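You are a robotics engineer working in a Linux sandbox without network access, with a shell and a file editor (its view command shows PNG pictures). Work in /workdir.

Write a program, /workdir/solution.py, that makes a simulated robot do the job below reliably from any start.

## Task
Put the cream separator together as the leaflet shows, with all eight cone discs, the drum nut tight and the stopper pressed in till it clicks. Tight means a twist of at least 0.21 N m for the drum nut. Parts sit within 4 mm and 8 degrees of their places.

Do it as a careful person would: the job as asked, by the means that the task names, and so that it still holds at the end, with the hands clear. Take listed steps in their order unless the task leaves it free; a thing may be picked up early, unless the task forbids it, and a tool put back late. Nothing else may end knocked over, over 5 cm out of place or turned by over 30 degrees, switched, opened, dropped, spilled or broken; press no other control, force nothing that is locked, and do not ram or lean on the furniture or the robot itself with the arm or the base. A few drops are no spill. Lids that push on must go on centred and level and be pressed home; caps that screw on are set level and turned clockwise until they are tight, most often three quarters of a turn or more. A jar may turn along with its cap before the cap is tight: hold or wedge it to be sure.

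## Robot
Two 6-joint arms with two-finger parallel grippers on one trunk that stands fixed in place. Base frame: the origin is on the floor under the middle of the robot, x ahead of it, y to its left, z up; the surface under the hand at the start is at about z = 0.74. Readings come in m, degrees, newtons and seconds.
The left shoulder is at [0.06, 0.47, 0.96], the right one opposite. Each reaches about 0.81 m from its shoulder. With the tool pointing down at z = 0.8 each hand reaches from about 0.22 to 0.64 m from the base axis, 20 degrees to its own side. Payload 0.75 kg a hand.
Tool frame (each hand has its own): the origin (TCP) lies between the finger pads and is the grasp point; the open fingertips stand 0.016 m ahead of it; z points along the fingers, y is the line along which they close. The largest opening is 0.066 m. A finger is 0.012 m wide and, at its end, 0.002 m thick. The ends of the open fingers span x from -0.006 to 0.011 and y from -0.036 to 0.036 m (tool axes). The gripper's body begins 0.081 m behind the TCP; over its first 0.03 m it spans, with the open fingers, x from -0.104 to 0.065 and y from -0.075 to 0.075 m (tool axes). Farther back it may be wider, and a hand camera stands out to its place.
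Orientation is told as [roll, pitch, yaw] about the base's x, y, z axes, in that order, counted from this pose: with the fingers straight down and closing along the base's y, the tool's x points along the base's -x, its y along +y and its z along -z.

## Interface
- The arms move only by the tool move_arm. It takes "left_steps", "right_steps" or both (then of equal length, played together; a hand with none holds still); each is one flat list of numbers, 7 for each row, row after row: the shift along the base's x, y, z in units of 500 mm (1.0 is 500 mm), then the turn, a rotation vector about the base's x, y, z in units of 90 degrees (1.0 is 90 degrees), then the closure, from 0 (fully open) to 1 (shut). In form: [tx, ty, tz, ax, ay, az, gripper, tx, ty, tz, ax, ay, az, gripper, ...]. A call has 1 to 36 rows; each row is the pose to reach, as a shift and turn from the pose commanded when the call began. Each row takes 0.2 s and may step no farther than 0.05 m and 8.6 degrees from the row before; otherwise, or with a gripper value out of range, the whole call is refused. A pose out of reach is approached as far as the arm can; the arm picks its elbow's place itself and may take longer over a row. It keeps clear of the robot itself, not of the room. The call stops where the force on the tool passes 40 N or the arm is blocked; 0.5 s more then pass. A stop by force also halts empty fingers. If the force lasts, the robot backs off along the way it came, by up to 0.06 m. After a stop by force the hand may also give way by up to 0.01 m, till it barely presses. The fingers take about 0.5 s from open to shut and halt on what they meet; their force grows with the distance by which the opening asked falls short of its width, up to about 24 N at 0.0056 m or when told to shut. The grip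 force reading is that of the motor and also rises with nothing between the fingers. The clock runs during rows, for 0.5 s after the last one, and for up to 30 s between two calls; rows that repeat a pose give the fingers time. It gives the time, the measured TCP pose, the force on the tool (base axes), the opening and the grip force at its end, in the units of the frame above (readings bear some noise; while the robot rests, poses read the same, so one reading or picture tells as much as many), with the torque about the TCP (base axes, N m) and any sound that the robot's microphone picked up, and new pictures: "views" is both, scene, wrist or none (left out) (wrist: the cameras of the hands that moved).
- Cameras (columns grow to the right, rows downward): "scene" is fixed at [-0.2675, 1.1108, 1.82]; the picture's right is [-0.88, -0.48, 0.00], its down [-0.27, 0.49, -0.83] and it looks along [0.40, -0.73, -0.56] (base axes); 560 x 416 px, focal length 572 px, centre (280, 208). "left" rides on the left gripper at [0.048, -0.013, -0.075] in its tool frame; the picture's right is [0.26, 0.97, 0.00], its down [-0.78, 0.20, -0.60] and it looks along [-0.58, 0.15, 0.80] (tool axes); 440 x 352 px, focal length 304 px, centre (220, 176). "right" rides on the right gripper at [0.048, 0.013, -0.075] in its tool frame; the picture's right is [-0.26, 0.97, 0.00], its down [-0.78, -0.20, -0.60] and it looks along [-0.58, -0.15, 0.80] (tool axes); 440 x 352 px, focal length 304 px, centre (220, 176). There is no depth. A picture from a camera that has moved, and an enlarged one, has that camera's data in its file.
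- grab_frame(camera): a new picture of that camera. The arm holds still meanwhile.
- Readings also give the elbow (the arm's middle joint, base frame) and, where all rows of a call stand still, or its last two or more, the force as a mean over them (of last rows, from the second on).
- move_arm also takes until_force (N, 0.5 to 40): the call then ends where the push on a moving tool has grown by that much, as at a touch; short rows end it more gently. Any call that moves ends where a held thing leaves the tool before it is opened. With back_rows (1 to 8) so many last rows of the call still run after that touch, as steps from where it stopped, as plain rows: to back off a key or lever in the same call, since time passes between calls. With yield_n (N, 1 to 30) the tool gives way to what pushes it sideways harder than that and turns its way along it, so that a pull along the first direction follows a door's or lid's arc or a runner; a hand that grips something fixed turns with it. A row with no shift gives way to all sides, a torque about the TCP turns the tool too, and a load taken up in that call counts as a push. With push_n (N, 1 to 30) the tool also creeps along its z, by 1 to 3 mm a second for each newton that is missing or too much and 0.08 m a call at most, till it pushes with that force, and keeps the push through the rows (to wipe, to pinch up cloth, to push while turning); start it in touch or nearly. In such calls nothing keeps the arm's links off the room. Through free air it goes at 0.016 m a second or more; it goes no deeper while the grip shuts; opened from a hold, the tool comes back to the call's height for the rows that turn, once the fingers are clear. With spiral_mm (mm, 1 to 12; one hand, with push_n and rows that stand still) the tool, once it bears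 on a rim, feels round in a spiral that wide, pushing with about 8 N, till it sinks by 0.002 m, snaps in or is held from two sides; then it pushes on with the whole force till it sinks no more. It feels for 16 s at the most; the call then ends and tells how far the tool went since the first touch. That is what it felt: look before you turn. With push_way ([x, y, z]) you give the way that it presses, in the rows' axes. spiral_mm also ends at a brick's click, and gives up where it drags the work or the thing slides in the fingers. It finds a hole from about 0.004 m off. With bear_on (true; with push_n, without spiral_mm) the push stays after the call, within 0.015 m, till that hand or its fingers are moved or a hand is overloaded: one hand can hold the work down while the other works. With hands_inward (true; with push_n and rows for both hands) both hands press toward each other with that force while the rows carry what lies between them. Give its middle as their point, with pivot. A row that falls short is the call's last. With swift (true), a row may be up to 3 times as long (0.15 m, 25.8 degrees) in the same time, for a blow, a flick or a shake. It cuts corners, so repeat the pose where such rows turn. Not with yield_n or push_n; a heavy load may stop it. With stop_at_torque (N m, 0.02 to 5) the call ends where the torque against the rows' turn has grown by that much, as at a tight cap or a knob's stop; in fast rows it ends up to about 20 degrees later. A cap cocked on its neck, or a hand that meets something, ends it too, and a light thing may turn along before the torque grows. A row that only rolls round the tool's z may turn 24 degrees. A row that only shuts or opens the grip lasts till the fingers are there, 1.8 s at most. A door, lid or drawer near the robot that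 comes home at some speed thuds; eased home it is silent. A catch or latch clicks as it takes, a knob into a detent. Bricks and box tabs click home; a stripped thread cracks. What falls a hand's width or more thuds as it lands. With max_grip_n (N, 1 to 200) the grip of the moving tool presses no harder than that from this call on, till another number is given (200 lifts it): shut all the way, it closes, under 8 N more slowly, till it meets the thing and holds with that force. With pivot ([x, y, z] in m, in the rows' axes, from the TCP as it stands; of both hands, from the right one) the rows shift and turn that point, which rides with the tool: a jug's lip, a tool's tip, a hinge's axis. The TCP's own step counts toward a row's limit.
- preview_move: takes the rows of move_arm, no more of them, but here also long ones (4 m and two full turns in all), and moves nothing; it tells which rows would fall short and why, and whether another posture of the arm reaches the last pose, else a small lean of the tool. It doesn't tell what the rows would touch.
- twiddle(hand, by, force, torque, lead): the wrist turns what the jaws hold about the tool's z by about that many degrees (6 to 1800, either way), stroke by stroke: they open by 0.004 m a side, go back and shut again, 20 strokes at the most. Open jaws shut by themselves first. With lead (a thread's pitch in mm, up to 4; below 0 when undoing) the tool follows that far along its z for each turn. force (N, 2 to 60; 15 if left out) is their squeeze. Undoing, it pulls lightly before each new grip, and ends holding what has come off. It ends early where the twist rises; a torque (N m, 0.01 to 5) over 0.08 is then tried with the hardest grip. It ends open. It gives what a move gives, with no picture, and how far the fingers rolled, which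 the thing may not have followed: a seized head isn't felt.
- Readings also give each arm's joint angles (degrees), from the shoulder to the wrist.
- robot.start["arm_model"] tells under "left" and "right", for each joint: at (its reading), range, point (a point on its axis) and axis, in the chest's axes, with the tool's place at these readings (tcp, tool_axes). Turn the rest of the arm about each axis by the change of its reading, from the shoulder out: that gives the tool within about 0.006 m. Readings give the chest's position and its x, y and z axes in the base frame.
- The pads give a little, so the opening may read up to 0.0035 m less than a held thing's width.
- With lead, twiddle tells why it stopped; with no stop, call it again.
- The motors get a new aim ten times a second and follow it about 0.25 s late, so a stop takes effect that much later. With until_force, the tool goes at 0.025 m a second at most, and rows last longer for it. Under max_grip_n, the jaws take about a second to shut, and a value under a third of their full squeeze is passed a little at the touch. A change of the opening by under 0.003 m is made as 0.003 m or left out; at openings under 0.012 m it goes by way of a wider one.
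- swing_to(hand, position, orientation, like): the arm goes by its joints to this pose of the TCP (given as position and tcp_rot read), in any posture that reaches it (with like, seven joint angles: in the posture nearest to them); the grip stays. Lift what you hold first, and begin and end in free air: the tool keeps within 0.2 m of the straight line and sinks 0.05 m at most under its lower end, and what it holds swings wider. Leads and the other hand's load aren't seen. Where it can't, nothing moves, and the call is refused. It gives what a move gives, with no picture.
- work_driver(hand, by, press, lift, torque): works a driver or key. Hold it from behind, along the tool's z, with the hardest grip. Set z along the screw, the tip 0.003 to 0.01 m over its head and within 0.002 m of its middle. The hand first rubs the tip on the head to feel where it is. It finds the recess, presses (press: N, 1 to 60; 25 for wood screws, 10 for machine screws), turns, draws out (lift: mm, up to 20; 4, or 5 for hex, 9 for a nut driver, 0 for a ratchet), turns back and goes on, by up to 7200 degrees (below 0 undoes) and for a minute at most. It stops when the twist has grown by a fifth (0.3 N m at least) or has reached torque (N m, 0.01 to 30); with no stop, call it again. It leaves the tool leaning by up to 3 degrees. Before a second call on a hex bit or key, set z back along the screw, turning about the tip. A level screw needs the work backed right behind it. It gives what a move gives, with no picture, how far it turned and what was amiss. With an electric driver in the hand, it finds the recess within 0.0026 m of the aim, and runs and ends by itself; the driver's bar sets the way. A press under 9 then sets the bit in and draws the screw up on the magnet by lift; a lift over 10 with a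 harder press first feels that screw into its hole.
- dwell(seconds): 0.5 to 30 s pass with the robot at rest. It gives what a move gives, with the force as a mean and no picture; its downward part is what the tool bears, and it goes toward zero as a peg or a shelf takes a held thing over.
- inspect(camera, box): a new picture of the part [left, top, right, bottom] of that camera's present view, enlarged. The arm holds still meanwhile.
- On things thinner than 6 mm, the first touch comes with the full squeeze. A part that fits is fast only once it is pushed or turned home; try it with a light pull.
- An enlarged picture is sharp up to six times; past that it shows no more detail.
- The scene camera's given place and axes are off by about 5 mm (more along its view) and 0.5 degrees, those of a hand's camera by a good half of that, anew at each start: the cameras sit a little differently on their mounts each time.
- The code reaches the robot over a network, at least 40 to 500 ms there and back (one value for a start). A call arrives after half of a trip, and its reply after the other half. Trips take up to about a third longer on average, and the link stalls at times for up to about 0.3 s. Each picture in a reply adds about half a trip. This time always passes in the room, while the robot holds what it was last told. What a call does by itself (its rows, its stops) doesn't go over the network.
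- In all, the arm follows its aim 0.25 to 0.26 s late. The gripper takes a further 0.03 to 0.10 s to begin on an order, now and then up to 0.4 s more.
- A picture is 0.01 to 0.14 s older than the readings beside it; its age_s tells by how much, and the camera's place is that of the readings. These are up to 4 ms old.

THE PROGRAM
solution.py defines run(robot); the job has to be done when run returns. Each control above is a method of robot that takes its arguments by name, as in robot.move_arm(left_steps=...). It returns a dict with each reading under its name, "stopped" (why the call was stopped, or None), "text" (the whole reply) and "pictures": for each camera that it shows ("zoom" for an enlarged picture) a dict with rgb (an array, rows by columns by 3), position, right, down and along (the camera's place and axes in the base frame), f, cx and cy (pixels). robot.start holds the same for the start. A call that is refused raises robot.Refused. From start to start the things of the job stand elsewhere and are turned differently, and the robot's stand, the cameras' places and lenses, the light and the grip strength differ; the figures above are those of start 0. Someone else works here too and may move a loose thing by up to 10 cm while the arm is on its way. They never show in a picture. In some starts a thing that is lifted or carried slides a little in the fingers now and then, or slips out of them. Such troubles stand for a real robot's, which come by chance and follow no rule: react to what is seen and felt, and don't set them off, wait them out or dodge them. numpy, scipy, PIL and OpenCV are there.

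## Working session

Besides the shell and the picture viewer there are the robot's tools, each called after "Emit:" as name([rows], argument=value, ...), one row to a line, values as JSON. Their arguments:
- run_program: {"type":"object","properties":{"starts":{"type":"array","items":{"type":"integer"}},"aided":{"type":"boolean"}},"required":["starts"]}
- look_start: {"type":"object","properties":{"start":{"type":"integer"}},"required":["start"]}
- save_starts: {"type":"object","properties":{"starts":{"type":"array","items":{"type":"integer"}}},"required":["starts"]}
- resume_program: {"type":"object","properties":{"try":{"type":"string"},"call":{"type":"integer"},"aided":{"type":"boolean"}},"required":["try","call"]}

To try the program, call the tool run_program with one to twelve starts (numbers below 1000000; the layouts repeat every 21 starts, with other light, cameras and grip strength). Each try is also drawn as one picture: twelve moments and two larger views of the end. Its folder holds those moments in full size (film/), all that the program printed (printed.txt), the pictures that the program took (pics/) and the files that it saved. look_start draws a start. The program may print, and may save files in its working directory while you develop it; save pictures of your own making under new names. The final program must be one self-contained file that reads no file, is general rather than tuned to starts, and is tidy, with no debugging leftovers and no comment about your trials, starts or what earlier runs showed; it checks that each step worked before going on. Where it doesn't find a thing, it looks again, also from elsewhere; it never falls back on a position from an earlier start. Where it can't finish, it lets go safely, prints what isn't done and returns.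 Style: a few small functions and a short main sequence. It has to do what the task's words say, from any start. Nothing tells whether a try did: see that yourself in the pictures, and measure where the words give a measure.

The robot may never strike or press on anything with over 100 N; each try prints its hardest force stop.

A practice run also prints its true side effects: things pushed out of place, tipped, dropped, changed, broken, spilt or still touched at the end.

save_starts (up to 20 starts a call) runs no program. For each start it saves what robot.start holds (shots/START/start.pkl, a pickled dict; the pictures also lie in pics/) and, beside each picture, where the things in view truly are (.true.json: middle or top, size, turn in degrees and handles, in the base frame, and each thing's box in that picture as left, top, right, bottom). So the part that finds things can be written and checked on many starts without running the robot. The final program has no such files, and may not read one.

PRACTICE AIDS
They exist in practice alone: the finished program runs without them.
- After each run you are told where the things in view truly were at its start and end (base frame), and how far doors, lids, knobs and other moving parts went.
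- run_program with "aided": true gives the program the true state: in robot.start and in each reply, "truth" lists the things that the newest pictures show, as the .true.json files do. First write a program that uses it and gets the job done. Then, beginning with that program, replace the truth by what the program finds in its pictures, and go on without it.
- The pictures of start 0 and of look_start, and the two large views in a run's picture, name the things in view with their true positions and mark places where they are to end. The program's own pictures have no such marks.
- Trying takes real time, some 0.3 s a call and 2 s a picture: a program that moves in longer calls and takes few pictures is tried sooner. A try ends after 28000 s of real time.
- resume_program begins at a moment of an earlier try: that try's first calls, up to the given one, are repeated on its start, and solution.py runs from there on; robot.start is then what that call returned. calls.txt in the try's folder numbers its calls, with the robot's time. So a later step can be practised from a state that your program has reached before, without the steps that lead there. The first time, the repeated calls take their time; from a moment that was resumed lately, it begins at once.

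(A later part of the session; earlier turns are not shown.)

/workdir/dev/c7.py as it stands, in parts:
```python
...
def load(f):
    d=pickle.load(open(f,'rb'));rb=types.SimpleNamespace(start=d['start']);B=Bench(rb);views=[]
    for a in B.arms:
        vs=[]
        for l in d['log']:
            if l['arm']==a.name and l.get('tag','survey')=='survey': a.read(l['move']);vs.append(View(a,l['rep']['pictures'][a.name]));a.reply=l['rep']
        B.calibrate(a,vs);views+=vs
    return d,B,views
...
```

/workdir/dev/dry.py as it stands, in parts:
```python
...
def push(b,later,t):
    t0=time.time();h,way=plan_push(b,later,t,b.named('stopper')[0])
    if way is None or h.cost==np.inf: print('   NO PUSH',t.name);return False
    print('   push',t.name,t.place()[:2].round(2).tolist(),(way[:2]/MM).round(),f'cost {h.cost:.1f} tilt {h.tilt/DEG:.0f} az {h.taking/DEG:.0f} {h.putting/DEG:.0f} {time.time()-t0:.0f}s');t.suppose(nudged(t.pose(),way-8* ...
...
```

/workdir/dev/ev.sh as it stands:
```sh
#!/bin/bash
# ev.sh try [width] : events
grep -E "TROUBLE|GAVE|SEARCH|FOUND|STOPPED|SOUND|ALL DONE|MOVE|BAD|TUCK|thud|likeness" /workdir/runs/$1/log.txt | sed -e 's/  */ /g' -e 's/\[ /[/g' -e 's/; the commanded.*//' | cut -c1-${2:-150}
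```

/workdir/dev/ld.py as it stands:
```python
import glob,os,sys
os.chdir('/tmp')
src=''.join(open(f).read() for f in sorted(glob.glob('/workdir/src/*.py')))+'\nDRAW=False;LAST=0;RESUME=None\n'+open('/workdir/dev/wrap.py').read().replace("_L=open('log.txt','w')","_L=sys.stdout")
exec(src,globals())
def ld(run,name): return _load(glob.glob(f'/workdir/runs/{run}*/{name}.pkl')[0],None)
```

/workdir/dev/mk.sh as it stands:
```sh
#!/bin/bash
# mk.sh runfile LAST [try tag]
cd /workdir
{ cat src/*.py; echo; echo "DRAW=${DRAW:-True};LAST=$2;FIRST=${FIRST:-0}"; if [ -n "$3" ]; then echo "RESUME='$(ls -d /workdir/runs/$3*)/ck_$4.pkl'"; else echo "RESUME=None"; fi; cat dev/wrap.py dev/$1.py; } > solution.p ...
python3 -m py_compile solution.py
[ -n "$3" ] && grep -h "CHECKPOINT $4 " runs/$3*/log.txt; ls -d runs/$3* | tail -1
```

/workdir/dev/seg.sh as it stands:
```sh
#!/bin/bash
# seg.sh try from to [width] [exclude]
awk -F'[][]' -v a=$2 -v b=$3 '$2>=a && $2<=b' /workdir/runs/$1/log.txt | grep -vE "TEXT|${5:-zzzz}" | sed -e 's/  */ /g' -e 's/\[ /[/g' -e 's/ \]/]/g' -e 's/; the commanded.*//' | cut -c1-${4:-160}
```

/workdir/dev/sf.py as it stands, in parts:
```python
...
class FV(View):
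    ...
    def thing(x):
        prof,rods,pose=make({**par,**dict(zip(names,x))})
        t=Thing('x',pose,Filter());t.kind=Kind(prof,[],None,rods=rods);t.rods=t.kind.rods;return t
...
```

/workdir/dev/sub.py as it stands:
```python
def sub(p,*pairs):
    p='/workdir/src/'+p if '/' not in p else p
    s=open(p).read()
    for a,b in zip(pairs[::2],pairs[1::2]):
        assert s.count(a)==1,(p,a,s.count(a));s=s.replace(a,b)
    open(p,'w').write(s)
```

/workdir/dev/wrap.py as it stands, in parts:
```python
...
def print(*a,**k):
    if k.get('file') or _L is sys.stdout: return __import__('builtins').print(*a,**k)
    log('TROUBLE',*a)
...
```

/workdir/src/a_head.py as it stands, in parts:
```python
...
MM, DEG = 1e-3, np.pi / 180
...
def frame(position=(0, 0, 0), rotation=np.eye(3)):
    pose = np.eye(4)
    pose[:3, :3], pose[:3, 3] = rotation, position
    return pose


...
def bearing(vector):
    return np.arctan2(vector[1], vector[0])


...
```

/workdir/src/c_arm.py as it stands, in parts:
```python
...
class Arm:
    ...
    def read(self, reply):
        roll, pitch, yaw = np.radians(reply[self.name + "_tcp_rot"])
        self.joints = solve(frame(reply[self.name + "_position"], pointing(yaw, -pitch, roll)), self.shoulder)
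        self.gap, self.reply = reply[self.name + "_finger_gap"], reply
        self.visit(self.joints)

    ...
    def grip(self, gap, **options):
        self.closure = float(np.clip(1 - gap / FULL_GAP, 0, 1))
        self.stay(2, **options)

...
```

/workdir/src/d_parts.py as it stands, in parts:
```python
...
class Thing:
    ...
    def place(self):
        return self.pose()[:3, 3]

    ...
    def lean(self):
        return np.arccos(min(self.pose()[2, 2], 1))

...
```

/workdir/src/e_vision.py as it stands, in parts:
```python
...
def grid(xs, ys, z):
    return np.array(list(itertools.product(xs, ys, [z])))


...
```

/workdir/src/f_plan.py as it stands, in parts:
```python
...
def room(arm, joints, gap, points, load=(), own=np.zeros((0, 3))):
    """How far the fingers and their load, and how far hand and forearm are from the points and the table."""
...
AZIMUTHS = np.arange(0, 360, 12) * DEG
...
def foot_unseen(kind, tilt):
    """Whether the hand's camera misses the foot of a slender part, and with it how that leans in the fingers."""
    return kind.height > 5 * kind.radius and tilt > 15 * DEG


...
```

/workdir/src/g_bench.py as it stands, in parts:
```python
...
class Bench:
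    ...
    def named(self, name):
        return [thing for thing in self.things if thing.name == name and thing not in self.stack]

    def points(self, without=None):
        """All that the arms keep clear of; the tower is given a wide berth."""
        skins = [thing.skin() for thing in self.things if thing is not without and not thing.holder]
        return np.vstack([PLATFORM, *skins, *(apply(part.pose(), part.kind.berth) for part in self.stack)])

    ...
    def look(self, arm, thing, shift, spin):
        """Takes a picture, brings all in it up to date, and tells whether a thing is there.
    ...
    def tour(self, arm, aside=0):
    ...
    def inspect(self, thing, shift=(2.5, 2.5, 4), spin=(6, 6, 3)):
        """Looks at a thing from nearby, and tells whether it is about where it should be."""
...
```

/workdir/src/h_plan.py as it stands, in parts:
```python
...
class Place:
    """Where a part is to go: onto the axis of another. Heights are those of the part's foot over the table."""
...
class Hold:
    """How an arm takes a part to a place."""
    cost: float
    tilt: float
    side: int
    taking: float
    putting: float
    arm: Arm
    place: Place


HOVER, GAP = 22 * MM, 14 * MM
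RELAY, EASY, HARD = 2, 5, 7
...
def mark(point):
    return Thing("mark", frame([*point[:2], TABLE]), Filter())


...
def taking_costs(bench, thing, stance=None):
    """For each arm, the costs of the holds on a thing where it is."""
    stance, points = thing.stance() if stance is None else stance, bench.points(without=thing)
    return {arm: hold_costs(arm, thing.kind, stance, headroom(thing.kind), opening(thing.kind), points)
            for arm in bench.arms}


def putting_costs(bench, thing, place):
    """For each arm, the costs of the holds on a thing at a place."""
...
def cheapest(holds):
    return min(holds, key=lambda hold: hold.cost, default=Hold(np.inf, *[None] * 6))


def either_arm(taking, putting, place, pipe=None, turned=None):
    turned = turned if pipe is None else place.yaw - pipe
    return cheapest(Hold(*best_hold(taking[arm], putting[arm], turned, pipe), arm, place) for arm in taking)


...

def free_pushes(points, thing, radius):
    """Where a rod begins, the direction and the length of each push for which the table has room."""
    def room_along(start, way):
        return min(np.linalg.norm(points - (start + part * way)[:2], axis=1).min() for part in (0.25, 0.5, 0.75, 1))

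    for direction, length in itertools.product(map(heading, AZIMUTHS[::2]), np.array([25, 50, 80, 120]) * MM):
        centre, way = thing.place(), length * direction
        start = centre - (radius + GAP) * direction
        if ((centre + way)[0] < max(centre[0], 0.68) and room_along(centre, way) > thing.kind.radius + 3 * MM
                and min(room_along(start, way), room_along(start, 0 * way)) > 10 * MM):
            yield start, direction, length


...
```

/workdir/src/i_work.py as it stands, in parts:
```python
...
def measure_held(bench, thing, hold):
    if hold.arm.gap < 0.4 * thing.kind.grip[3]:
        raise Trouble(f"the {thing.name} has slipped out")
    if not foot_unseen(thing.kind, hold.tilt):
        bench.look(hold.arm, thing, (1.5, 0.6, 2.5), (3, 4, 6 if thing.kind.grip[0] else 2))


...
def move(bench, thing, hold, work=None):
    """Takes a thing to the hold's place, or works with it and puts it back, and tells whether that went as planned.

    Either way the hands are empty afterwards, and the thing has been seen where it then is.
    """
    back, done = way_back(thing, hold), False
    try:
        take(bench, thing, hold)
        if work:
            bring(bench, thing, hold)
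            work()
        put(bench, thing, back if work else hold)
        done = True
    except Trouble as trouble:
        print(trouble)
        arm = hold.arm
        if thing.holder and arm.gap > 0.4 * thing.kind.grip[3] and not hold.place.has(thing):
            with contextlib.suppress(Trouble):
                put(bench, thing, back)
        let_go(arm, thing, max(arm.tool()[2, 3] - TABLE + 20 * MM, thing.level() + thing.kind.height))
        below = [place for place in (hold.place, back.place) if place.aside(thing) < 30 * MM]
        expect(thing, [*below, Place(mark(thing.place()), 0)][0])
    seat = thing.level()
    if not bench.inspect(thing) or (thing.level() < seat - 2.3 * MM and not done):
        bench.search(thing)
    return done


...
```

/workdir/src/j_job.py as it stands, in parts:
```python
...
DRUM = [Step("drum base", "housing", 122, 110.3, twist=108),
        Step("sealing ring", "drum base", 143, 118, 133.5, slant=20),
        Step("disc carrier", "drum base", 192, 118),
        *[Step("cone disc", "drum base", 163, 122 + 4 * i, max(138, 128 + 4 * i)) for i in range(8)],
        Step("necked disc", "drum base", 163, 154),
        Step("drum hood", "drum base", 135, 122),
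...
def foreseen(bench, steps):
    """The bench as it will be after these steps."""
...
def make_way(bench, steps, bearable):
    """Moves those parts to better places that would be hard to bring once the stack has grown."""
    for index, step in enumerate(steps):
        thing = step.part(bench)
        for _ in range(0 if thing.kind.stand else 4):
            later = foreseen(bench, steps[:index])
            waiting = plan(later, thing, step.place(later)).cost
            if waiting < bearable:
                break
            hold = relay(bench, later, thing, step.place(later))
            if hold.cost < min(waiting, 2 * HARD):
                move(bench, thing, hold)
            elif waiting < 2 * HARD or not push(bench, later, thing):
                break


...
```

View /tmp/map.png

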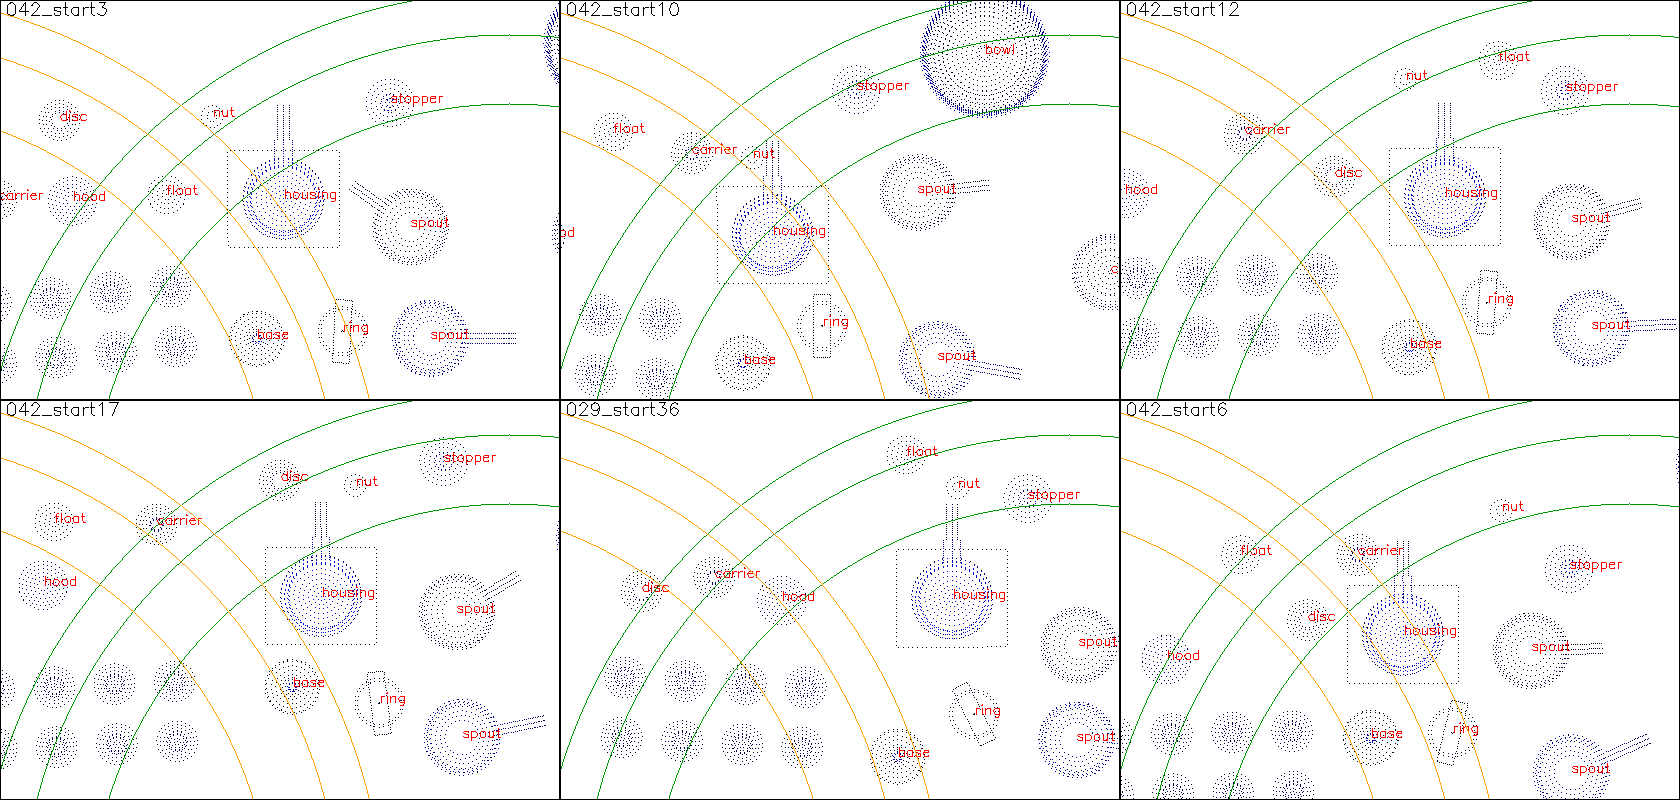

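```bash
cd /workdir; dev/ev.sh 043_start3 170; ls runs/043_start3 | grep -v -E "look_|v_" ; ls runs/043_start3/film | head -20
```

```text
[46] MOVE stopper [0.66, -0.3, 0.744] right cost 34.2 tilt 20 side 1 az 36 0 to mark [0.606, -0.046]
[89] MOVED True stopper rel [136.3 -151.6 2. ] lean [-1.2 -0.6] yaw -1 aside 258.9 over -3.9
[91] MOVE stopper [0.659, -0.299, 0.742] right cost 108.5 tilt 65 side 1 az 72 12 to mark [0.685, -0.062]
[158] MOVED True stopper rel [131.5 -150.8 2.9] lean [-0.7 -1.7] yaw -3 aside 238.4 over -2.9
[160] MOVE stopper [0.655, -0.299, 0.743] right cost 36.1 tilt 50 side 1 az 72 12 to mark [0.61, -0.032]
[203] MOVED True stopper rel [132.7 -154.9 2.2] lean [0.6 0.8] yaw -3 aside 274.6 over -3.7
[205] MOVE stopper [0.656, -0.302, 0.742] right cost 32.7 tilt 55 side 1 az 72 24 to mark [0.687, -0.054]
[255] MOVED True stopper rel [132.2 -156.6 2.7] lean [0.7 1.4] yaw -3 aside 252.4 over -3.1
[257] MOVE drum base [0.324, -0.11, 0.74] right cost 0.7 tilt 10 side 1 az 0 84 to housing [0.523, -0.147]
[286] MOVED True drum base rel [0.3 -1.5 112.1] lean [0. -0.1] yaw 83 aside 1.3 over 1.9
[286] ALL DONE
calls.txt
ck_0.pkl
ck_1.pkl
film
film.png
log.txt
pics
printed.txt
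sag.pkl
solution.py
tour.pkl
00_0s.png
01_29s.png
02_58s.png
03_84s.png
04_109s.png
05_170s.png
06_213s.png
07_292s.png
08_362s.png
09_442s.png
10_564s.png
11_701s.png
```

```bash
cd /workdir; cat > dev/takemap.py <<'EOF'
exec(open('/workdir/dev/ld.py').read())
for tr in sys.argv[1:]:
    b=ld(tr,'ck_0')[0];t=b.named('drum nut')[0];later=foreseen(b,DRUM[:-1]);p=t.place()
    print(tr,'nut',p.round(3).tolist(),'housing',b.stack[0].place().round(3).tolist())
    t0=time.time()
    pts=b.points(without=t)[:,:2]
    ys=np.arange(0.14,-0.141,-0.02)
    print('      ',' '.join(f'{p[1]+y:7.2f}' for y in ys))
    for x in np.arange(0.06,-0.121,-0.02):
        row=[]
        for y in ys:
            q=p+[x,y,0]
            if np.linalg.norm(pts-q[:2],axis=1).min()<0.018: row.append('   ####');continue
            c=[min(c.min() for c in taking_costs(bb,t,frame(q)).values()) for bb in (b,later)]
            row.append('/'.join(f'{min(v,99):2.0f}' if v<np.inf else ' -' for v in c).rjust(7))
        print(f'{p[0]+x:6.2f}',' '.join(row))
    print(time.time()-t0)
EOF
(python3 dev/takemap.py 042_start3 042_start12 > /tmp/a.txt &  python3 dev/takemap.py 042_start17 029_start36 042_start10 > /tmp/b.txt; wait); cat /tmp/a.txt /tmp/b.txt
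```

```text
042_start3 nut [0.641, -0.046, 0.74] housing [0.523, -0.148, 0.74]
          0.09    0.07    0.05    0.03    0.01   -0.01   -0.03   -0.05   -0.07   -0.09   -0.11   -0.13   -0.15   -0.17   -0.19
  0.70    -/ -    -/ -    -/ -    -/ -    -/ -    -/ -    -/ -    -/ -    -/ -    -/ -    -/ -    -/ -    -/ -    -/ -   31/31
  0.68    -/ 5    -/ -    -/ -    -/ -    -/ -    -/ -    -/ -    -/ -    -/ -    -/ -    -/ -    -/ -    -/ -    -/ -    7/ 7
  0.66    4/ 1    6/ 2    -/ -    -/ -    -/ -    -/ -    -/ -    -/ -    -/ -    -/ -    -/ -    ####    ####    ####    6/ 6
  0.64    5/ 1    5/ 1   16/ 2    6/ 4    -/ -    -/ -    -/ -    -/ -    -/ -    -/ -    -/ -    ####    ####    ####   19/19
  0.62    7/ 1    -/ 1    7/ 1    3/ 2    4/ 3    -/ -    -/ -    -/ -    -/ -    -/ -    -/ -    ####    ####    ####    -/ -
  0.60    4/ 0    7/ 1    4/ 1    3/ 1    2/ 2    3/ 3    -/ -    -/ -    ####    ####    ####    ####    ####    ####    ####
  0.58    5/ 0    4/ 1    7/ 1    4/ 3    2/ 2    2/ 2    3/ 3    -/ -    ####    ####    ####    ####    ####    ####    ####
  0.56    2/ 0    3/ 1   16/ 1    ####    ####    ####    2/ 2    3/ 3    ####    ####    ####    ####    ####    ####    ####
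  0.54    2/ 0    2/ 0    ####    ####    ####    ####    2/ 2    2/ 2    ####    ####    ####    ####    ####    ####    ####
  0.52    2/ 0    2/ 0    ####    ####    ####    ####    3/ 3    2/ 2    ####    ####    ####    ####    ####    ####    ####
21.995213508605957
042_start12 nut [0.693, -0.15, 0.74] housing [0.526, -0.207, 0.74]
         -0.01   -0.03   -0.05   -0.07   -0.09   -0.11   -0.13   -0.15   -0.17   -0.19   -0.21   -0.23   -0.25   -0.27   -0.29
  0.75    -/ -    -/ -    -/ -    -/ -    -/ -    -/ -    -/ -    -/ -    -/ -    -/ -    -/ -    -/ -    -/ -    ####    ####
  0.73    -/ -    -/ -    -/ -    -/ -    -/ -    -/ -    -/ -    -/ -    -/ -    -/ -   10/16    -/ -    ####    ####    ####
  0.71    -/ -    -/ -    -/ -    -/ -    -/ -    -/ -    -/ -    -/ -    -/ -    -/ -   17/26    -/ -    ####    ####    ####
  0.69    -/ -    -/ -    -/ -    -/ -    -/ -    -/ -    -/ -    -/ -    -/ -    -/ -    -/ -    -/ -    ####    ####    ####
  0.67    -/ -    -/ -    -/ -    -/ -    -/ -    -/ -    -/ -    -/ -    -/ -    ####    ####    6/ 6    6/ 6    5/ 5    3/ 3
  0.65    -/ -    -/ -    -/ -    -/10    -/ -    -/ -    -/ -    -/ -    -/ -    ####    ####    ####    4/ 4    3/ 3    4/ 4
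  0.63    -/ -    -/ 4    8/ 4   20/ 7   55/72    -/ -    -/ -    -/ -    -/ -    ####    ####    ####    5/ 5    3/ 3    3/ 3
  0.61   14/ 3    4/ 2    4/ 2   11/ 4    -/ -    -/ -    ####    ####    ####    ####    ####    ####    ####    ####    3/ 3
  0.59    2/ 1    ####    ####    ####    -/12    ####    ####    ####    ####    ####    ####    ####    ####    ####    ####
  0.57    ####    ####    ####    ####    ####    ####    ####    ####    ####    ####    ####    ####    ####    ####    ####
21.64580535888672
042_start17 nut [0.685, -0.25, 0.74] housing [0.527, -0.202, 0.74]
         -0.11   -0.13   -0.15   -0.17   -0.19   -0.21   -0.23   -0.25   -0.27   -0.29   -0.31   -0.33   -0.35   -0.37   -0.39
  0.75    -/ -    -/ -    -/ -    -/ -    -/ -    -/ -    6/ 6    3/ 3    3/ 3    5/ 5    -/ -    -/ -    ####    ####    ####
  0.73    ####    ####    ####    ####   10/10    5/ 5    4/ 4    3/ 3    2/ 2    2/ 2   15/16    ####    ####    ####    ####
  0.71    ####    ####    ####    ####    -/ -    -/ -    5/ 5    3/ 3    2/ 2    2/ 2    2/ 2    ####    ####    ####    ####
  0.69    ####    ####    ####    ####    -/ -    -/ -    3/ 3    2/ 2    1/ 1    2/ 2    1/ 1    1/ 1    ####    ####    ####
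  0.67    ####    ####    ####    ####    ####    ####    3/ 3    2/ 2    1/ 1    1/ 1    1/ 1    1/ 1    1/ 1    1/ 1    1/ 1
  0.65    -/ -    -/ -    -/ -    -/ -    ####    ####    5/ 5    2/ 2    2/ 2    1/ 1    1/ 1    1/ 1    1/ 1    1/ 1    1/ 1
  0.63    -/ -    -/ -    -/ -    -/ -    ####    ####    -/ -    6/ 6    4/ 4    2/ 2    1/ 1    1/ 1    1/ 1    1/ 1    1/ 1
  0.61    ####    ####    ####    ####    ####    ####    ####    ####    ####    ####    1/ 1    1/ 1    1/ 1    1/ 1    1/ 1
  0.59    ####    ####    ####    ####    ####    ####    ####    ####    ####    ####    1/ 1    1/ 1    1/ 1    0/ 0    1/ 1
  0.57    ####    ####    ####    ####    ####    ####    ####    ####    ####    ####    1/ 1    1/ 1    1/ 1    ####    ####
32.586485624313354
029_start36 nut [0.682, -0.311, 0.74] housing [0.524, -0.303, 0.74]
         -0.17   -0.19   -0.21   -0.23   -0.25   -0.27   -0.29   -0.31   -0.33   -0.35   -0.37   -0.39   -0.41   -0.43   -0.45
  0.74    -/ -    -/ -    ####    ####    ####    ####    -/ -   10/13   11/52    -/ -    -/ -    -/ -    -/ -    -/ -    -/ -
  0.72    -/ -    -/ -    ####    ####    ####    ####    4/10    3/ 7    5/ -   22/ -    -/ -    -/ -    -/ -    -/ -    -/ -
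  0.70    3/ 6    3/ 5    ####    ####    ####    ####   12/35   48/ -   49/70   35/ -    -/ -    ####    ####    ####    -/ -
  0.68    2/ 2    2/ 2    2/ 3    4/ 4   27/ -   19/ -   19/37    -/ -    -/ -    -/ -    ####    ####    ####    ####    ####
  0.66    1/ 1    2/ 2    2/ 2    5/ 8   39/39    -/ -    ####    ####    -/ -    -/ -    ####    ####    ####    ####    ####
  0.64    1/ 1    2/ 1    5/ 8   12/11    -/ -    -/ -    ####    ####    -/ -    -/ -    ####    ####    ####    ####    ####
  0.62    1/ 1    2/ 2    8/ 9    -/ -    -/ -    -/ -    ####    ####    -/ -    -/ -    -/ -    ####    ####    ####    1/ 1
  0.60    1/ 1    3/ 2    ####    ####    ####    ####    ####    ####    ####    ####    ####    ####    2/ 2    1/ 1    1/ 1
  0.58    2/ 1    3/ 1    ####    ####    ####    ####    ####    ####    ####    ####    ####    ####    1/ 2    1/ 1    1/ 1
  0.56    1/ 1    2/ 1    ####    ####    ####    ####    ####    ####    ####    ####    ####    ####    1/ 1    1/ 1    1/ 1
31.52487802505493
042_start10 nut [0.582, -0.018, 0.74] housing [0.472, -0.047, 0.74]
          0.12    0.10    0.08    0.06    0.04    0.02    0.00   -0.02   -0.04   -0.06   -0.08   -0.10   -0.12   -0.14   -0.16
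  0.64    1/ 1    2/ 1    -/ 1    5/ 2   10/ 2    -/ -    -/ -    -/ -    -/ -    -/ -    8/ 8    4/ 4   27/32    ####    ####
  0.62    1/ 1    3/ 1    ####    ####    ####    7/ 2    -/ -    -/ -    ####    ####    4/ 4    3/ 3    2/ 2    2/ 2    1/ 1
  0.60    1/ 1    ####    ####    ####    ####    4/ 2    -/ 4    -/ -    ####    ####    3/ 3    3/ 3    2/ 2    1/ 1    1/ 1
  0.58    1/ 0    ####    ####    ####    ####    ####    -/ 4    -/62    ####    ####    4/ 4    3/ 3    2/ 2    2/ 2    1/ 1
  0.56    0/ 0    ####    ####    ####    ####    -/ 3    -/ 4    ####    ####    ####    4/ 4    3/ 3    4/ 4    1/ 1    1/ 1
  0.54    0/ 0    0/ 0    1/ 1    ####    ####    ####    ####    ####    ####    ####    ####    ####    ####    ####    1/ 1
  0.52    0/ 0    1/ 0    1/ 1    1/ 1    ####    ####    ####    ####    ####    ####    ####    ####    ####    ####    1/ 1
  0.50    0/ 0    1/ 0    1/ 1    1/ 1    ####    ####    ####    ####    ####    ####    ####    ####    ####    ####    1/ 1
  0.48    0/ 0    1/ 0    1/ 1    1/ 1    ####    ####    ####    ####    ####    ####    ####    ####    ####    ####    1/ 1
  0.46    0/ 0    1/ 0    1/ 1    1/ 1    ####    ####    ####    ####    ####    ####    ####    ####    ####    ####    1/ 1
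29.100205898284912
```

```bash
cd /workdir; cat > dev/pushopts.py <<'EOF'
exec(open('/workdir/dev/ld.py').read())
for tr in sys.argv[1:]:
    b=ld(tr,'ck_0')[0];t=b.named('drum nut')[0];later=foreseen(b,DRUM[:-1]);p=t.place();rod=b.named('stopper')[0]
    if tr.endswith('10'): b=later
    print(tr,'nut',p.round(3).tolist(),'housing',b.stack[0].place().round(3).tolist())
    taking=taking_costs(b,rod);points=b.points(without=t)[:,:2];radius=.0156;level=0
    for start,direction,length in free_pushes(points,t,radius):
        if length>.051: continue
        out=[]
        for slant in (0,12*DEG,24*DEG):
            back, way = slant * (t.kind.height - level) * direction, (min(length, 60 * MM) + GAP - 6 * MM) * direction
            places = [Place(mark(point), level + 6 * MM, t.kind.height, slant=slant) for point in (start - back, start + way)]
            first, last = (putting_costs(b, rod, place) for place in places)
            hold = either_arm(taking, {arm: np.maximum(first[arm], last[arm]) for arm in first}, places[0])
            out.append(f'{hold.cost:6.1f} t{hold.tilt/DEG:4.0f} az{hold.putting/DEG:4.0f}' if hold.cost<np.inf else '     -            ')
        print(f'dir {bearing(direction)/DEG:5.0f} len {length/MM:3.0f}',' | '.join(out))
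EOF
(python3 dev/pushopts.py 042_start3 042_start10 > /tmp/a.txt &  python3 dev/pushopts.py 042_start12 > /tmp/b.txt; wait); cat /tmp/a.txt /tmp/b.txt
```

```text
042_start3 nut [0.641, -0.046, 0.74] housing [0.523, -0.148, 0.74]
dir     0 len  25      -             |   10.6 t  38 az   0 |    8.9 t  20 az   0
dir    24 len  25      -             |      -             |      -            
dir    48 len  25      -             |      -             |      -            
dir    48 len  50      -             |      -             |      -            
dir    72 len  25      -             |      -             |      -            
dir    72 len  50      -             |   30.9 t  30 az  36 |      -            
dir    96 len  25      -             |      -             |      -            
dir    96 len  50      -             |      -             |      -            
dir   120 len  25      -             |      -             |      -            
dir   120 len  50      -             |      -             |      -            
dir   144 len  25      -             |      -             |      -            
dir   144 len  50      -             |      -             |      -            
dir   168 len  25      -             |   38.3 t  45 az   0 |      -            
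dir   168 len  50      -             |   52.7 t  45 az   0 |      -            
dir  -168 len  25      -             |      -             |      -            
dir  -144 len  25      -             |      -             |      -            
dir  -120 len  25      -             |      -             |      -            
dir  -120 len  50      -             |      -             |      -            
dir   -96 len  25      -             |      -             |      -            
dir   -96 len  50      -             |      -             |      -            
dir   -72 len  25      -             |   51.2 t  45 az   0 |      -            
dir   -72 len  50      -             |      -             |      -            
dir   -48 len  25      -             |   10.8 t  38 az   0 |    9.5 t  20 az   0
dir   -48 len  50      -             |      -             |      -            
dir   -24 len  25   17.0 t  55 az   0 |   10.6 t  38 az   0 |    9.2 t  20 az   0
042_start10 nut [0.582, -0.018, 0.74] housing [0.472, -0.047, 0.74]
dir     0 len  25      -             |      -             |      -            
dir     0 len  50      -             |      -             |      -            
042_start12 nut [0.693, -0.15, 0.74] housing [0.526, -0.207, 0.74]
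dir    96 len  25    4.3 t -48 az 240 |    6.9 t  20 az  36 |    7.5 t  20 az  60
dir    96 len  50    5.6 t -48 az 240 |    9.6 t  38 az  60 |    8.5 t  20 az  60
dir   120 len  25    4.7 t -48 az 240 |    6.3 t  20 az  24 |    7.5 t  20 az  60
dir   120 len  50    6.7 t  38 az  24 |    6.3 t  20 az  24 |   12.6 t  20 az  60
dir   144 len  25    7.0 t -55 az 240 |    9.2 t  38 az  60 |    7.7 t  20 az  60
dir   144 len  50   42.6 t -55 az 240 |   11.5 t  38 az 348 |   31.6 t  20 az 348
dir   168 len  25    8.6 t  45 az  24 |   21.7 t  45 az  60 |   54.9 t  30 az  60
dir   168 len  50      -             |      -             |      -            
dir  -168 len  25   16.2 t  55 az  48 |   17.8 t  45 az  60 |   28.8 t  30 az  60
dir  -168 len  50      -             |      -             |      -            
dir  -144 len  25   17.2 t  55 az  48 |   18.9 t  45 az  60 |   22.1 t  30 az  60
dir  -144 len  50      -             |   22.1 t  45 az  60 |   52.0 t  30 az  60
dir  -120 len  25    8.6 t  45 az  24 |   19.7 t  45 az  60 |   23.5 t  30 az  60
dir   -96 len  25    8.3 t  45 az  12 |    8.4 t  30 az  48 |    7.6 t  20 az  60
dir   -96 len  50    8.4 t -55 az 240 |    7.3 t  30 az  48 |    7.6 t  20 az  60
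```

```bash
cd /workdir; cp -r src /tmp/src_bak6; cat dev/sub.py; python3 - <<'EOF'
import pickle
d=pickle.load(open('/workdir/runs/043_start3/tour.pkl','rb'))[0]
for j in d['arm_model']['right']['joints'] if isinstance(d['arm_model']['right'],dict) and 'joints' in d['arm_model']['right'] else [d['arm_model']['right']]: print(j)
EOF
```

```text
def sub(p,*pairs):
    p='/workdir/src/'+p if '/' not in p else p
    s=open(p).read()
    for a,b in zip(pairs[::2],pairs[1::2]):
        assert s.count(a)==1,(p,a,s.count(a));s=s.replace(a,b)
    open(p,'w').write(s)
{'at': [61.57, 22.93, 0.0, 60.86, 0.05, 97.43, 61.28], 'range': [[-175.0, 175.0], [-104.0, 70.0], [0.0, 0.0], [2.0, 178.0], [-175.0, 175.0], [-105.0, 126.0], [-175.0, 175.0]], 'point': [[0.06, -0.47, -0.0481], [0.06, -0.47, 0.0], [0.06, -0.47, 0.0], [0.1417, -0.319, 0.2531], [0.2364, -0.1441, 0.2747], [0.2837, -0.0567, 0.2856], [0.2826, -0.0587, 0.1808]], 'axis': [[0.0, 0.0, 1.0], [-0.8794, 0.4761, 0.0], [0.0, 0.0, 0.0], [-0.8794, 0.4761, 0.0], [0.4733, 0.8742, 0.1082], [-0.8794, 0.476, 0.0008], [-0.0109, -0.0184, -0.9998]], 'slides': [False, False, False, False, False, False, False], 'tcp': [0.2816, -0.0604, 0.0859], 'tool_axes': [[-0.9999, -0.0042, 0.0101], [-0.0044, 0.9998, -0.0183], [-0.0101, -0.0184, -0.9998]]}
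```

```bash
cd /workdir; python3 - <<'EOF'
exec(open('dev/sub.py').read())
sub('f_plan.py','''    return kind.height > 5 * kind.radius and tilt > 15 * DEG
''','''    return kind.height > 5 * kind.radius and abs(tilt) > 15 * DEG and tilt > -45 * DEG
''')
s=open('src/h_plan.py').read()
i=s.index('def free_pushes')
s=s[:i]+'''def room_along(points, start, end):
    """How near a straight way over the table comes to the points, once it has left its start."""
    return min(np.linalg.norm(points[:, :2] - stop[:2], axis=1).min() for stop in np.linspace(start, end, 7)[1:])


def free_pushes(points, thing, radius):
    """Where a rod begins, the direction and the length of each push for which the table has room."""
    for direction, length in itertools.product(map(heading, AZIMUTHS), np.array([25, 40, 55]) * MM):
        centre, way = thing.place(), length * direction
        start = centre - (radius + GAP) * direction
        if ((centre + way)[0] < max(centre[0], 0.68) and room_along(points, centre, centre + way) > thing.kind.radius + 3 * MM
                and room_along(points, start - 0.2 * way, start + way) > 10 * MM):
            yield start, direction, length


def handy_spots(points, later, thing):
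    """Free spots at which a thing can be taken when the bench is as it is later, the nearest first."""
    for shift in sorted(grid(*[np.arange(-0.14, 0.15, 0.02)] * 2, 0), key=np.linalg.norm)[1:]:
        spot = thing.place() + shift
        if spot[0] < max(thing.place()[0], 0.68) and room_along(points, spot, spot) > thing.kind.radius + 3 * MM:
            if min(costs.min() for costs in taking_costs(later, thing, frame(spot)).values()) < EASY:
                yield spot


def plan_push(bench, later, thing, rod):
    """The best hold on the stopper for pushing a thing towards a spot where it can be taken, and the way of that push."""
    def remainder(goal):
        return min((np.linalg.norm(spot - goal) + 50 * MM * (room_along(points, goal, spot) < thing.kind.radius)
                    for spot in spots), default=np.inf) / MM

    widening, rise = np.diff(thing.kind.profile, axis=0).T
    radius, level = thing.kind.profile[np.argmax(rise * (widening == 0))]
    points, taking, best = bench.points(without=thing), taking_costs(bench, rod), (cheapest([]), None)
    spots = list(itertools.islice(handy_spots(points, later, thing), 12))
    rated = [(remainder(thing.place() + length * direction), start, direction, length)
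             for start, direction, length in free_pushes(points, thing, radius)]
    for (cost, start, direction, length), slant in itertools.product(sorted(rated, key=lambda push: push[0]), AZIMUTHS[:4]):
        if cost + 3 * slant < min(best[0].cost - 4, remainder(thing.place())):
            back, way = slant * (thing.kind.height - level) * direction, (length + GAP - 6 * MM) * direction
            places = [Place(mark(point), level + 6 * MM, thing.kind.height, slant=slant) for point in (start - back, start + way)]
            first, last = (putting_costs(bench, rod, place) for place in places)
            swing = np.abs(np.cos(AZIMUTHS - bearing(direction)))
            hold = either_arm(taking, {arm: np.maximum(first[arm], last[arm]) + swing for arm in first}, places[0])
            hold.cost, hold.blind = hold.cost + cost + 3 * slant, True
            best = min(best, (hold, way + back), key=lambda option: option[0].cost)
    return best
'''
s=s.replace('''    arm: Arm
    place: Place

''','''    arm: Arm
    place: Place
    blind: bool = False     # whether it goes by the arm's readings alone, to find the way back exactly

''')
open('src/h_plan.py','w').write(s)
sub('i_work.py','''    if not foot_unseen(thing.kind, hold.tilt):
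        bench.look(hold.arm, thing, (1.5, 0.6, 2.5), (3, 4, 6 if thing.kind.grip[0] else 2))
''','''    if not hold.blind:
        spin = (0.4, 0.4, 2) if foot_unseen(thing.kind, hold.tilt) else (3, 4, 6 if thing.kind.grip[0] else 2)
        bench.look(hold.arm, thing, (1.5, 0.6, 2.5), spin)
''','''    if not bench.inspect(thing) or (thing.level() < seat - 2.3 * MM and not done):
''','''    if (not bench.inspect(thing) or (thing.level() < seat - 2.3 * MM and not done)
            or (thing.stand and thing.lean() > 7 * DEG)):
''')
sub('j_job.py','else 4):','else 6):')
EOF
(NOROUTE=1 python3 dev/dry.py 042_start3 042_start17 042_start10 > /tmp/a.txt 2>&1 & NOROUTE=1 python3 dev/dry.py 042_start12 029_start36 042_start6 > /tmp/b.txt 2>&1; wait); cat /tmp/a.txt /tmp/b.txt
```

```text
== 042_start3 housing [0.523, -0.148, 0.74]
   push drum nut [0.64, -0.05] [-64.  14.] cost 55.5 tilt 45 az 72 0 43s
   push drum nut [0.58, -0.03] [-48.   0.] cost 7.7 tilt -48 az 252 180 10s
   --
   disc carrier [0.52, 0.26] left cost 4.4 tilt 20 az 276 300 to mark [0.34, -0.11]
   necked disc [0.63, 0.17] left cost 4.8 tilt 20 az 312 288 to mark [0.34, -0.11]
   drum hood [0.52, 0.15] left cost 3.8 tilt 20 az 336 288 to mark [0.34, -0.11]
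   drum nut [0.54, -0.03] left cost 5.7 tilt 38 az 300 348 to mark [0.34, -0.11]
   float [0.53, 0.02] left cost 4.7 tilt 20 az 312 288 to mark [0.34, -0.11]
   --
   174s
== 042_start17 housing [0.527, -0.202, 0.74]
   push necked disc [0.69, -0.14] [-42.  47.] cost 65.7 tilt 45 az 336 36 11s
   push necked disc [0.66, -0.1] [-42.  47.] cost 9.8 tilt 38 az 12 36 12s
   --
   disc carrier [0.63, 0.03] left cost 6.6 tilt 45 az 324 264 to mark [0.3, -0.15]
   necked disc [0.62, -0.06] right cost 6.2 tilt 50 az 0 312 to drum base [0.53, -0.2]
   drum hood [0.54, 0.2] left cost 3.6 tilt 20 az 336 276 to mark [0.3, -0.13]
   --
   float [0.63, 0.18] left cost 4.0 tilt 30 az 336 276 to mark [0.32, -0.15]
   143s
== 042_start10 housing [0.472, -0.047, 0.74]
   NO PUSH drum nut
   --
   drum nut [0.58, -0.02] left cost 64.1 tilt 55 az 300 0 to drum base [0.47, -0.05]
   --
   66s
== 042_start12 housing [0.526, -0.207, 0.74]
   push drum nut [0.69, -0.15] [ -7. -65.] cost 65.5 tilt 30 az 12 48 15s
   push drum nut [0.69, -0.21] [-24. -42.] cost 10.4 tilt -48 az 228 240 8s
   float [0.72, -0.28] right cost 6.5 tilt 38 az 348 60 to mark [0.5, -0.75]
   --
   disc carrier [0.62, 0.08] left cost 5.0 tilt 30 az 324 288 to mark [0.34, -0.15]
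   drum hood [0.53, 0.25] left cost 3.7 tilt 20 az 324 264 to mark [0.28, -0.13]
   drum nut [0.67, -0.24] right cost 4.5 tilt -30 az 240 300 to drum base [0.53, -0.21]
   --
   114s
== 029_start36 housing [0.524, -0.303, 0.74]
   push drum nut [0.68, -0.31] [-7. 65.] cost 49.8 tilt 10 az 0 0 9s
   drum nut [0.68, -0.25] right cost 8.5 tilt 20 az 0 24 to mark [0.48, -0.15]
   push float [0.73, -0.24] [-57.  41.] cost 77.1 tilt 10 az 0 24 16s
   push float [0.68, -0.2] [-51.  37.] cost 21.9 tilt -48 az 240 168 13s
   push float [0.63, -0.17] [-48.   0.] cost 4.4 tilt -48 az 240 168 15s
   --
   disc carrier [0.55, 0.04] right cost 6.8 tilt 38 az 36 288 to drum base [0.52, -0.3]
   necked disc [0.53, 0.14] left cost 5.8 tilt 10 az 336 312 to mark [0.5, 0.05]
   --
   157s
== 042_start6 housing [0.472, -0.147, 0.74]
   push disc carrier [0.59, -0.08] [-28.  49.] cost 7.0 tilt 10 az 12 36 11s
   --
   disc carrier [0.56, -0.04] left cost 7.6 tilt 45 az 300 240 to mark [0.28, -0.11]
   drum hood [0.44, 0.19] left cost 3.3 tilt 10 az 324 264 to mark [0.28, -0.09]
   --
   float [0.59, 0.08] left cost 4.8 tilt 20 az 324 276 to mark [0.28, -0.09]
   130s
```

```bash
cd /workdir; python3 - <<'EOF'
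exec(open('dev/sub.py').read())
sub('h_plan.py','''def handy_spots(points, later, thing):
    """Free spots at which a thing can be taken when the bench is as it is later, the nearest first."""
''','''def handy_spots(points, benches, thing):
    """Free spots at which a thing can be taken on one of these benches, the nearest first."""
''','''            if min(costs.min() for costs in taking_costs(later, thing, frame(spot)).values()) < EASY:
''','''            if any(costs.min() < EASY for bench in benches for costs in taking_costs(bench, thing, frame(spot)).values()):
''','handy_spots(points, later, thing), 12','handy_spots(points, {bench, later}, thing), 12')
EOF
(NOROUTE=1 python3 dev/dry.py 029_start36 > /tmp/b.txt 2>&1 &) ; DRAW=True dev/mk.sh r1 14 042_start10 13; sleep 170; cat /tmp/b.txt
```

```text
[644] CHECKPOINT 13 958s
runs/042_start10
== 029_start36 housing [0.524, -0.303, 0.74]
```

Emit:
resume_program(try="042_start10", call=644, aided=true)

```text
start 10: the program ran to its end; ended at 1286 s after 54 calls; force stops 2, the hardest at 40 N; side effects: none; picture: runs/044_start10/film.png
truly, at the start (base frame, m): drum base middle [0.29, -0.007, 0.787], turned -144.0 degrees; sealing ring middle [0.342, -0.119, 0.754], turned -90.0 degrees; disc carrier middle [0.59, 0.064, 0.769], turned 10.0 degrees; cone disc middle [0.288, 0.375, 0.771], turned -94.0 degrees; cone disc middle [0.281, 0.289, 0.771], turned -94.0 degrees; cone disc middle [0.275, 0.204, 0.771], turned -94.0 degrees; cone disc middle [0.268, 0.118, 0.771], turned -94.0 degrees; cone disc middle [0.373, 0.369, 0.771], turned -94.0 degrees; cone disc middle [0.367, 0.283, 0.771], turned -94.0 degrees; cone disc middle [0.361, 0.197, 0.771], turned -94.0 degrees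; cone disc middle [0.354, 0.111, 0.771], turned -94.0 degrees; necked top disc middle [0.573, 0.311, 0.759], turned 114.0 degrees; drum hood middle [0.474, 0.282, 0.777], turned -111.0 degrees; skim milk spout middle [0.285, -0.319, 0.779], turned -101.0 degrees; cream spout middle [0.532, -0.284, 0.756], turned -85.0 degrees; milk float middle [0.622, 0.175, 0.749], turned 47.0 degrees
truly, at the end (base frame, m): drum hood middle [0.474, -0.051, 0.899], turned 103.0 degrees; skim milk spout middle [0.285, -0.319, 0.779], turned -101.0 degrees; cream spout middle [0.532, -0.284, 0.756], turned -85.0 degrees; float chamber middle [0.414, -0.53, 0.76], turned 134.0 degrees; milk float middle [0.622, 0.175, 0.749], turned 47.0 degrees; milk tank middle [0.728, -0.354, 0.785], turned -82.0 degrees; drum nut middle [0.588, -0.023, 0.746], turned 11.0 degrees; tank stopper middle [0.678, -0.172, 0.795], turned -110.0 degrees; drying board middle [0.321, 0.243, 0.762], turned -94.0 degrees
```

```bash
cd /workdir; cat /tmp/b.txt; dev/seg.sh 044_start10 644 800 210 | head -70
```

```text
== 029_start36 housing [0.524, -0.303, 0.74]
   push drum nut [0.68, -0.31] [-20.  62.] cost 30.2 tilt 10 az 0 24 13s
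   push drum nut [0.66, -0.26] [ 5. 50.] cost 6.6 tilt 10 az 0 0 14s
   push float [0.73, -0.24] [-22. -67.] cost 12.7 tilt 10 az 0 24 13s
   push float [0.71, -0.3] [-5. 48.] cost 155.8 tilt -48 az 240 240 13s
   push float [0.7, -0.26] [-47. -10.] cost 135.4 tilt -48 az 240 228 11s
   push float [0.67, -0.27] [-51.  11.] cost 76.1 tilt 10 az 0 12 8s
   NO PUSH float
   --
   disc carrier [0.55, 0.04] right cost 6.8 tilt 38 az 36 288 to drum base [0.52, -0.3]
   necked disc [0.53, 0.14] left cost 5.8 tilt 10 az 336 312 to mark [0.5, 0.05]
   push drum nut [0.67, -0.21] [-44.  49.] cost 5.8 tilt 10 az 0 36 8s
   NO PUSH float
   --
   NO PUSH float
   FAIL the float is not in its place
   244s
[644] CHECKPOINT 13 509s
[644] STEP 13 drum nut
[644] MOVE drum nut [0.581, -0.017, 0.74] left cost 43.8 tilt 55 side 1 az 300 0 to drum base [0.472, -0.046]
[645] grip 66.0 -> 66.1 0.0 moved [-1.4 0.5 -1.9]
[648] go left [-38. 61. 58. -72. 18. 85.] err [10. 11.1 -0.2] 6.4s
[649] look l free sup 0.65/326 ch [-0. -1.7 0.1 0.1 0.3 -0.] drum nut rel [109.4 27.3 0.] lean [0.3 0.1] | 
[650] straight to z 29.9 err [2.6 3.1 -2.2] F [-7.7, 8.2, 7.6] gap 47.0 
[655] settle [2.6 3.2 -2.2] -> [0.4 0.9 -1.9] rot [-0.4 0.5 -1.4] calls 5 F [-4.3, 8.5, 1.7]
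[656] straight to z 18.2 err [1.5 0.3 6.3] F [2.4, 8.2, 7.2] gap 47.0 
[660] settle [1.5 0.2 6.4] -> [0.3 0.1 0.2] rot [-0.4 -0.6 -0.8] calls 4 F [3.6, 3.9, 6.0]
[661] look l free sup 0.70/364 ch [-0. 1.2 -0.2 -0.6 -0.3 0.2] drum nut rel [109.4 28.5 -0.2] lean [-0. 0.7] | 
[662] settle [1.1 -0.5 0.3] -> [1. -0.4 0.1] rot [0.3 -0.2 -0.6] calls 1 F [-0.9, 7.7, 8.4]
[663] grip 0.0 -> 29.9 28.1 moved [-0.8 -0.3 -1.2]
[665] look l held sup 0.78/313 ch [0.5 -0.5 -1.4 0. 0.2 0.] drum nut rel [101.4 32.6 5.6] lean [1.2 -1.2] | 
[666] STOPPED stopped in row 5 (left hand): the force on the tool passed its limit at 40 N (the readings are from after the stop)
[666] TROUBLE the left arm stopped: stopped in row 5 (left hand): the force on the tool passed its limit at 40 N (the readings are from after the stop)
[668] look l held sup 0.67/313 ch [0.2 -0.1 -0.3 0.1 0.4 -0.1] drum nut rel [108. 46.3 30.5] lean [10. 1.3] | spou:0.47/295/8
[669] go left [-38. 63. 57. -73. 18. 86.] err [8.1 7.3 1.1] 0.7s
[670] look l held sup 0.76/314 ch [0.3 0. -0.6 -0.1 -0.1 0.1] drum nut rel [117.7 36.5 23.7] lean [-0.6 0.7] | spou:0.04/261/15 stop:0.48/154/4
[671] straight to z 23.5 err [1.7 1.3 2.2] F [-9.8, 12.6, 9.0] gap 29.9 foot 9.1
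[673] settle [1.7 1.4 0.] -> [1.3 -0.1 0.5] rot [-0.4 -0.4 -0.4] calls 2 F [-2.1, 5.7, 3.6]
[674] straight to z 22.6 err [1.9 0.4 2.7] F [2.4, 4.0, 3.8] gap 29.9 foot 8.7
[675] look l held sup 0.75/312 ch [-0. -0.2 0. -0.1 -0.1 -0.1] drum nut rel [111.2 29.9 7.7] lean [-0.2 0.2] | 
[681] settle [1.8 0.9 1.] -> [0.8 -0.1 1.1] rot [-0.7 -0.2 -0.4] calls 6 F [1.5, 5.8, 3.2]
[683] settle [0.8 -0.1 0.] -> [0.2 0.5 -1.8] rot [-0.3 -0.1 -0.6] calls 2 F [2.8, 4.0, 2.6]
[684] straight to z 12.5 err [2.1 0.7 4.5] F [-9.0, 12.9, 10.3] gap 29.9 foot 0.4
[686] look l held sup 0.74/315 ch [-0.3 0.1 0.3 0. -0.3 0.1] drum nut rel [112.1 29.5 -0.] lean [-0.9 0.2] | 
[688] grip 39.9 -> 39.7 0.1 moved [0.6 -0.2 0.6]
[690] grip 66.0 -> 65.8 0.0 moved [0.2 0.5 1.5]
[692] STOPPED stopped in row 5 (left hand): the force on the tool passed its limit at 40 N (the readings are from after the stop)
[692] GAVE UP the left arm stopped: stopped in row 5 (left hand): the force on the tool passed its limit at 40 N (the readings are from after the stop)
[693] grip 66.0 -> 66.1 0.0 moved [-2.9 0.4 -1.3]
[696] go right [-30. -20. 117. 0. 84. -0.] err [0.4 1.4 -1.3] 3.5s
[697] grip 66.0 -> 65.8 0.1 moved [-0.3 -0. -0.2]
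[698] go left [20. -20. 117. 0. 84. 0.] err [-3.1 1. -0.1] 0.3s
```

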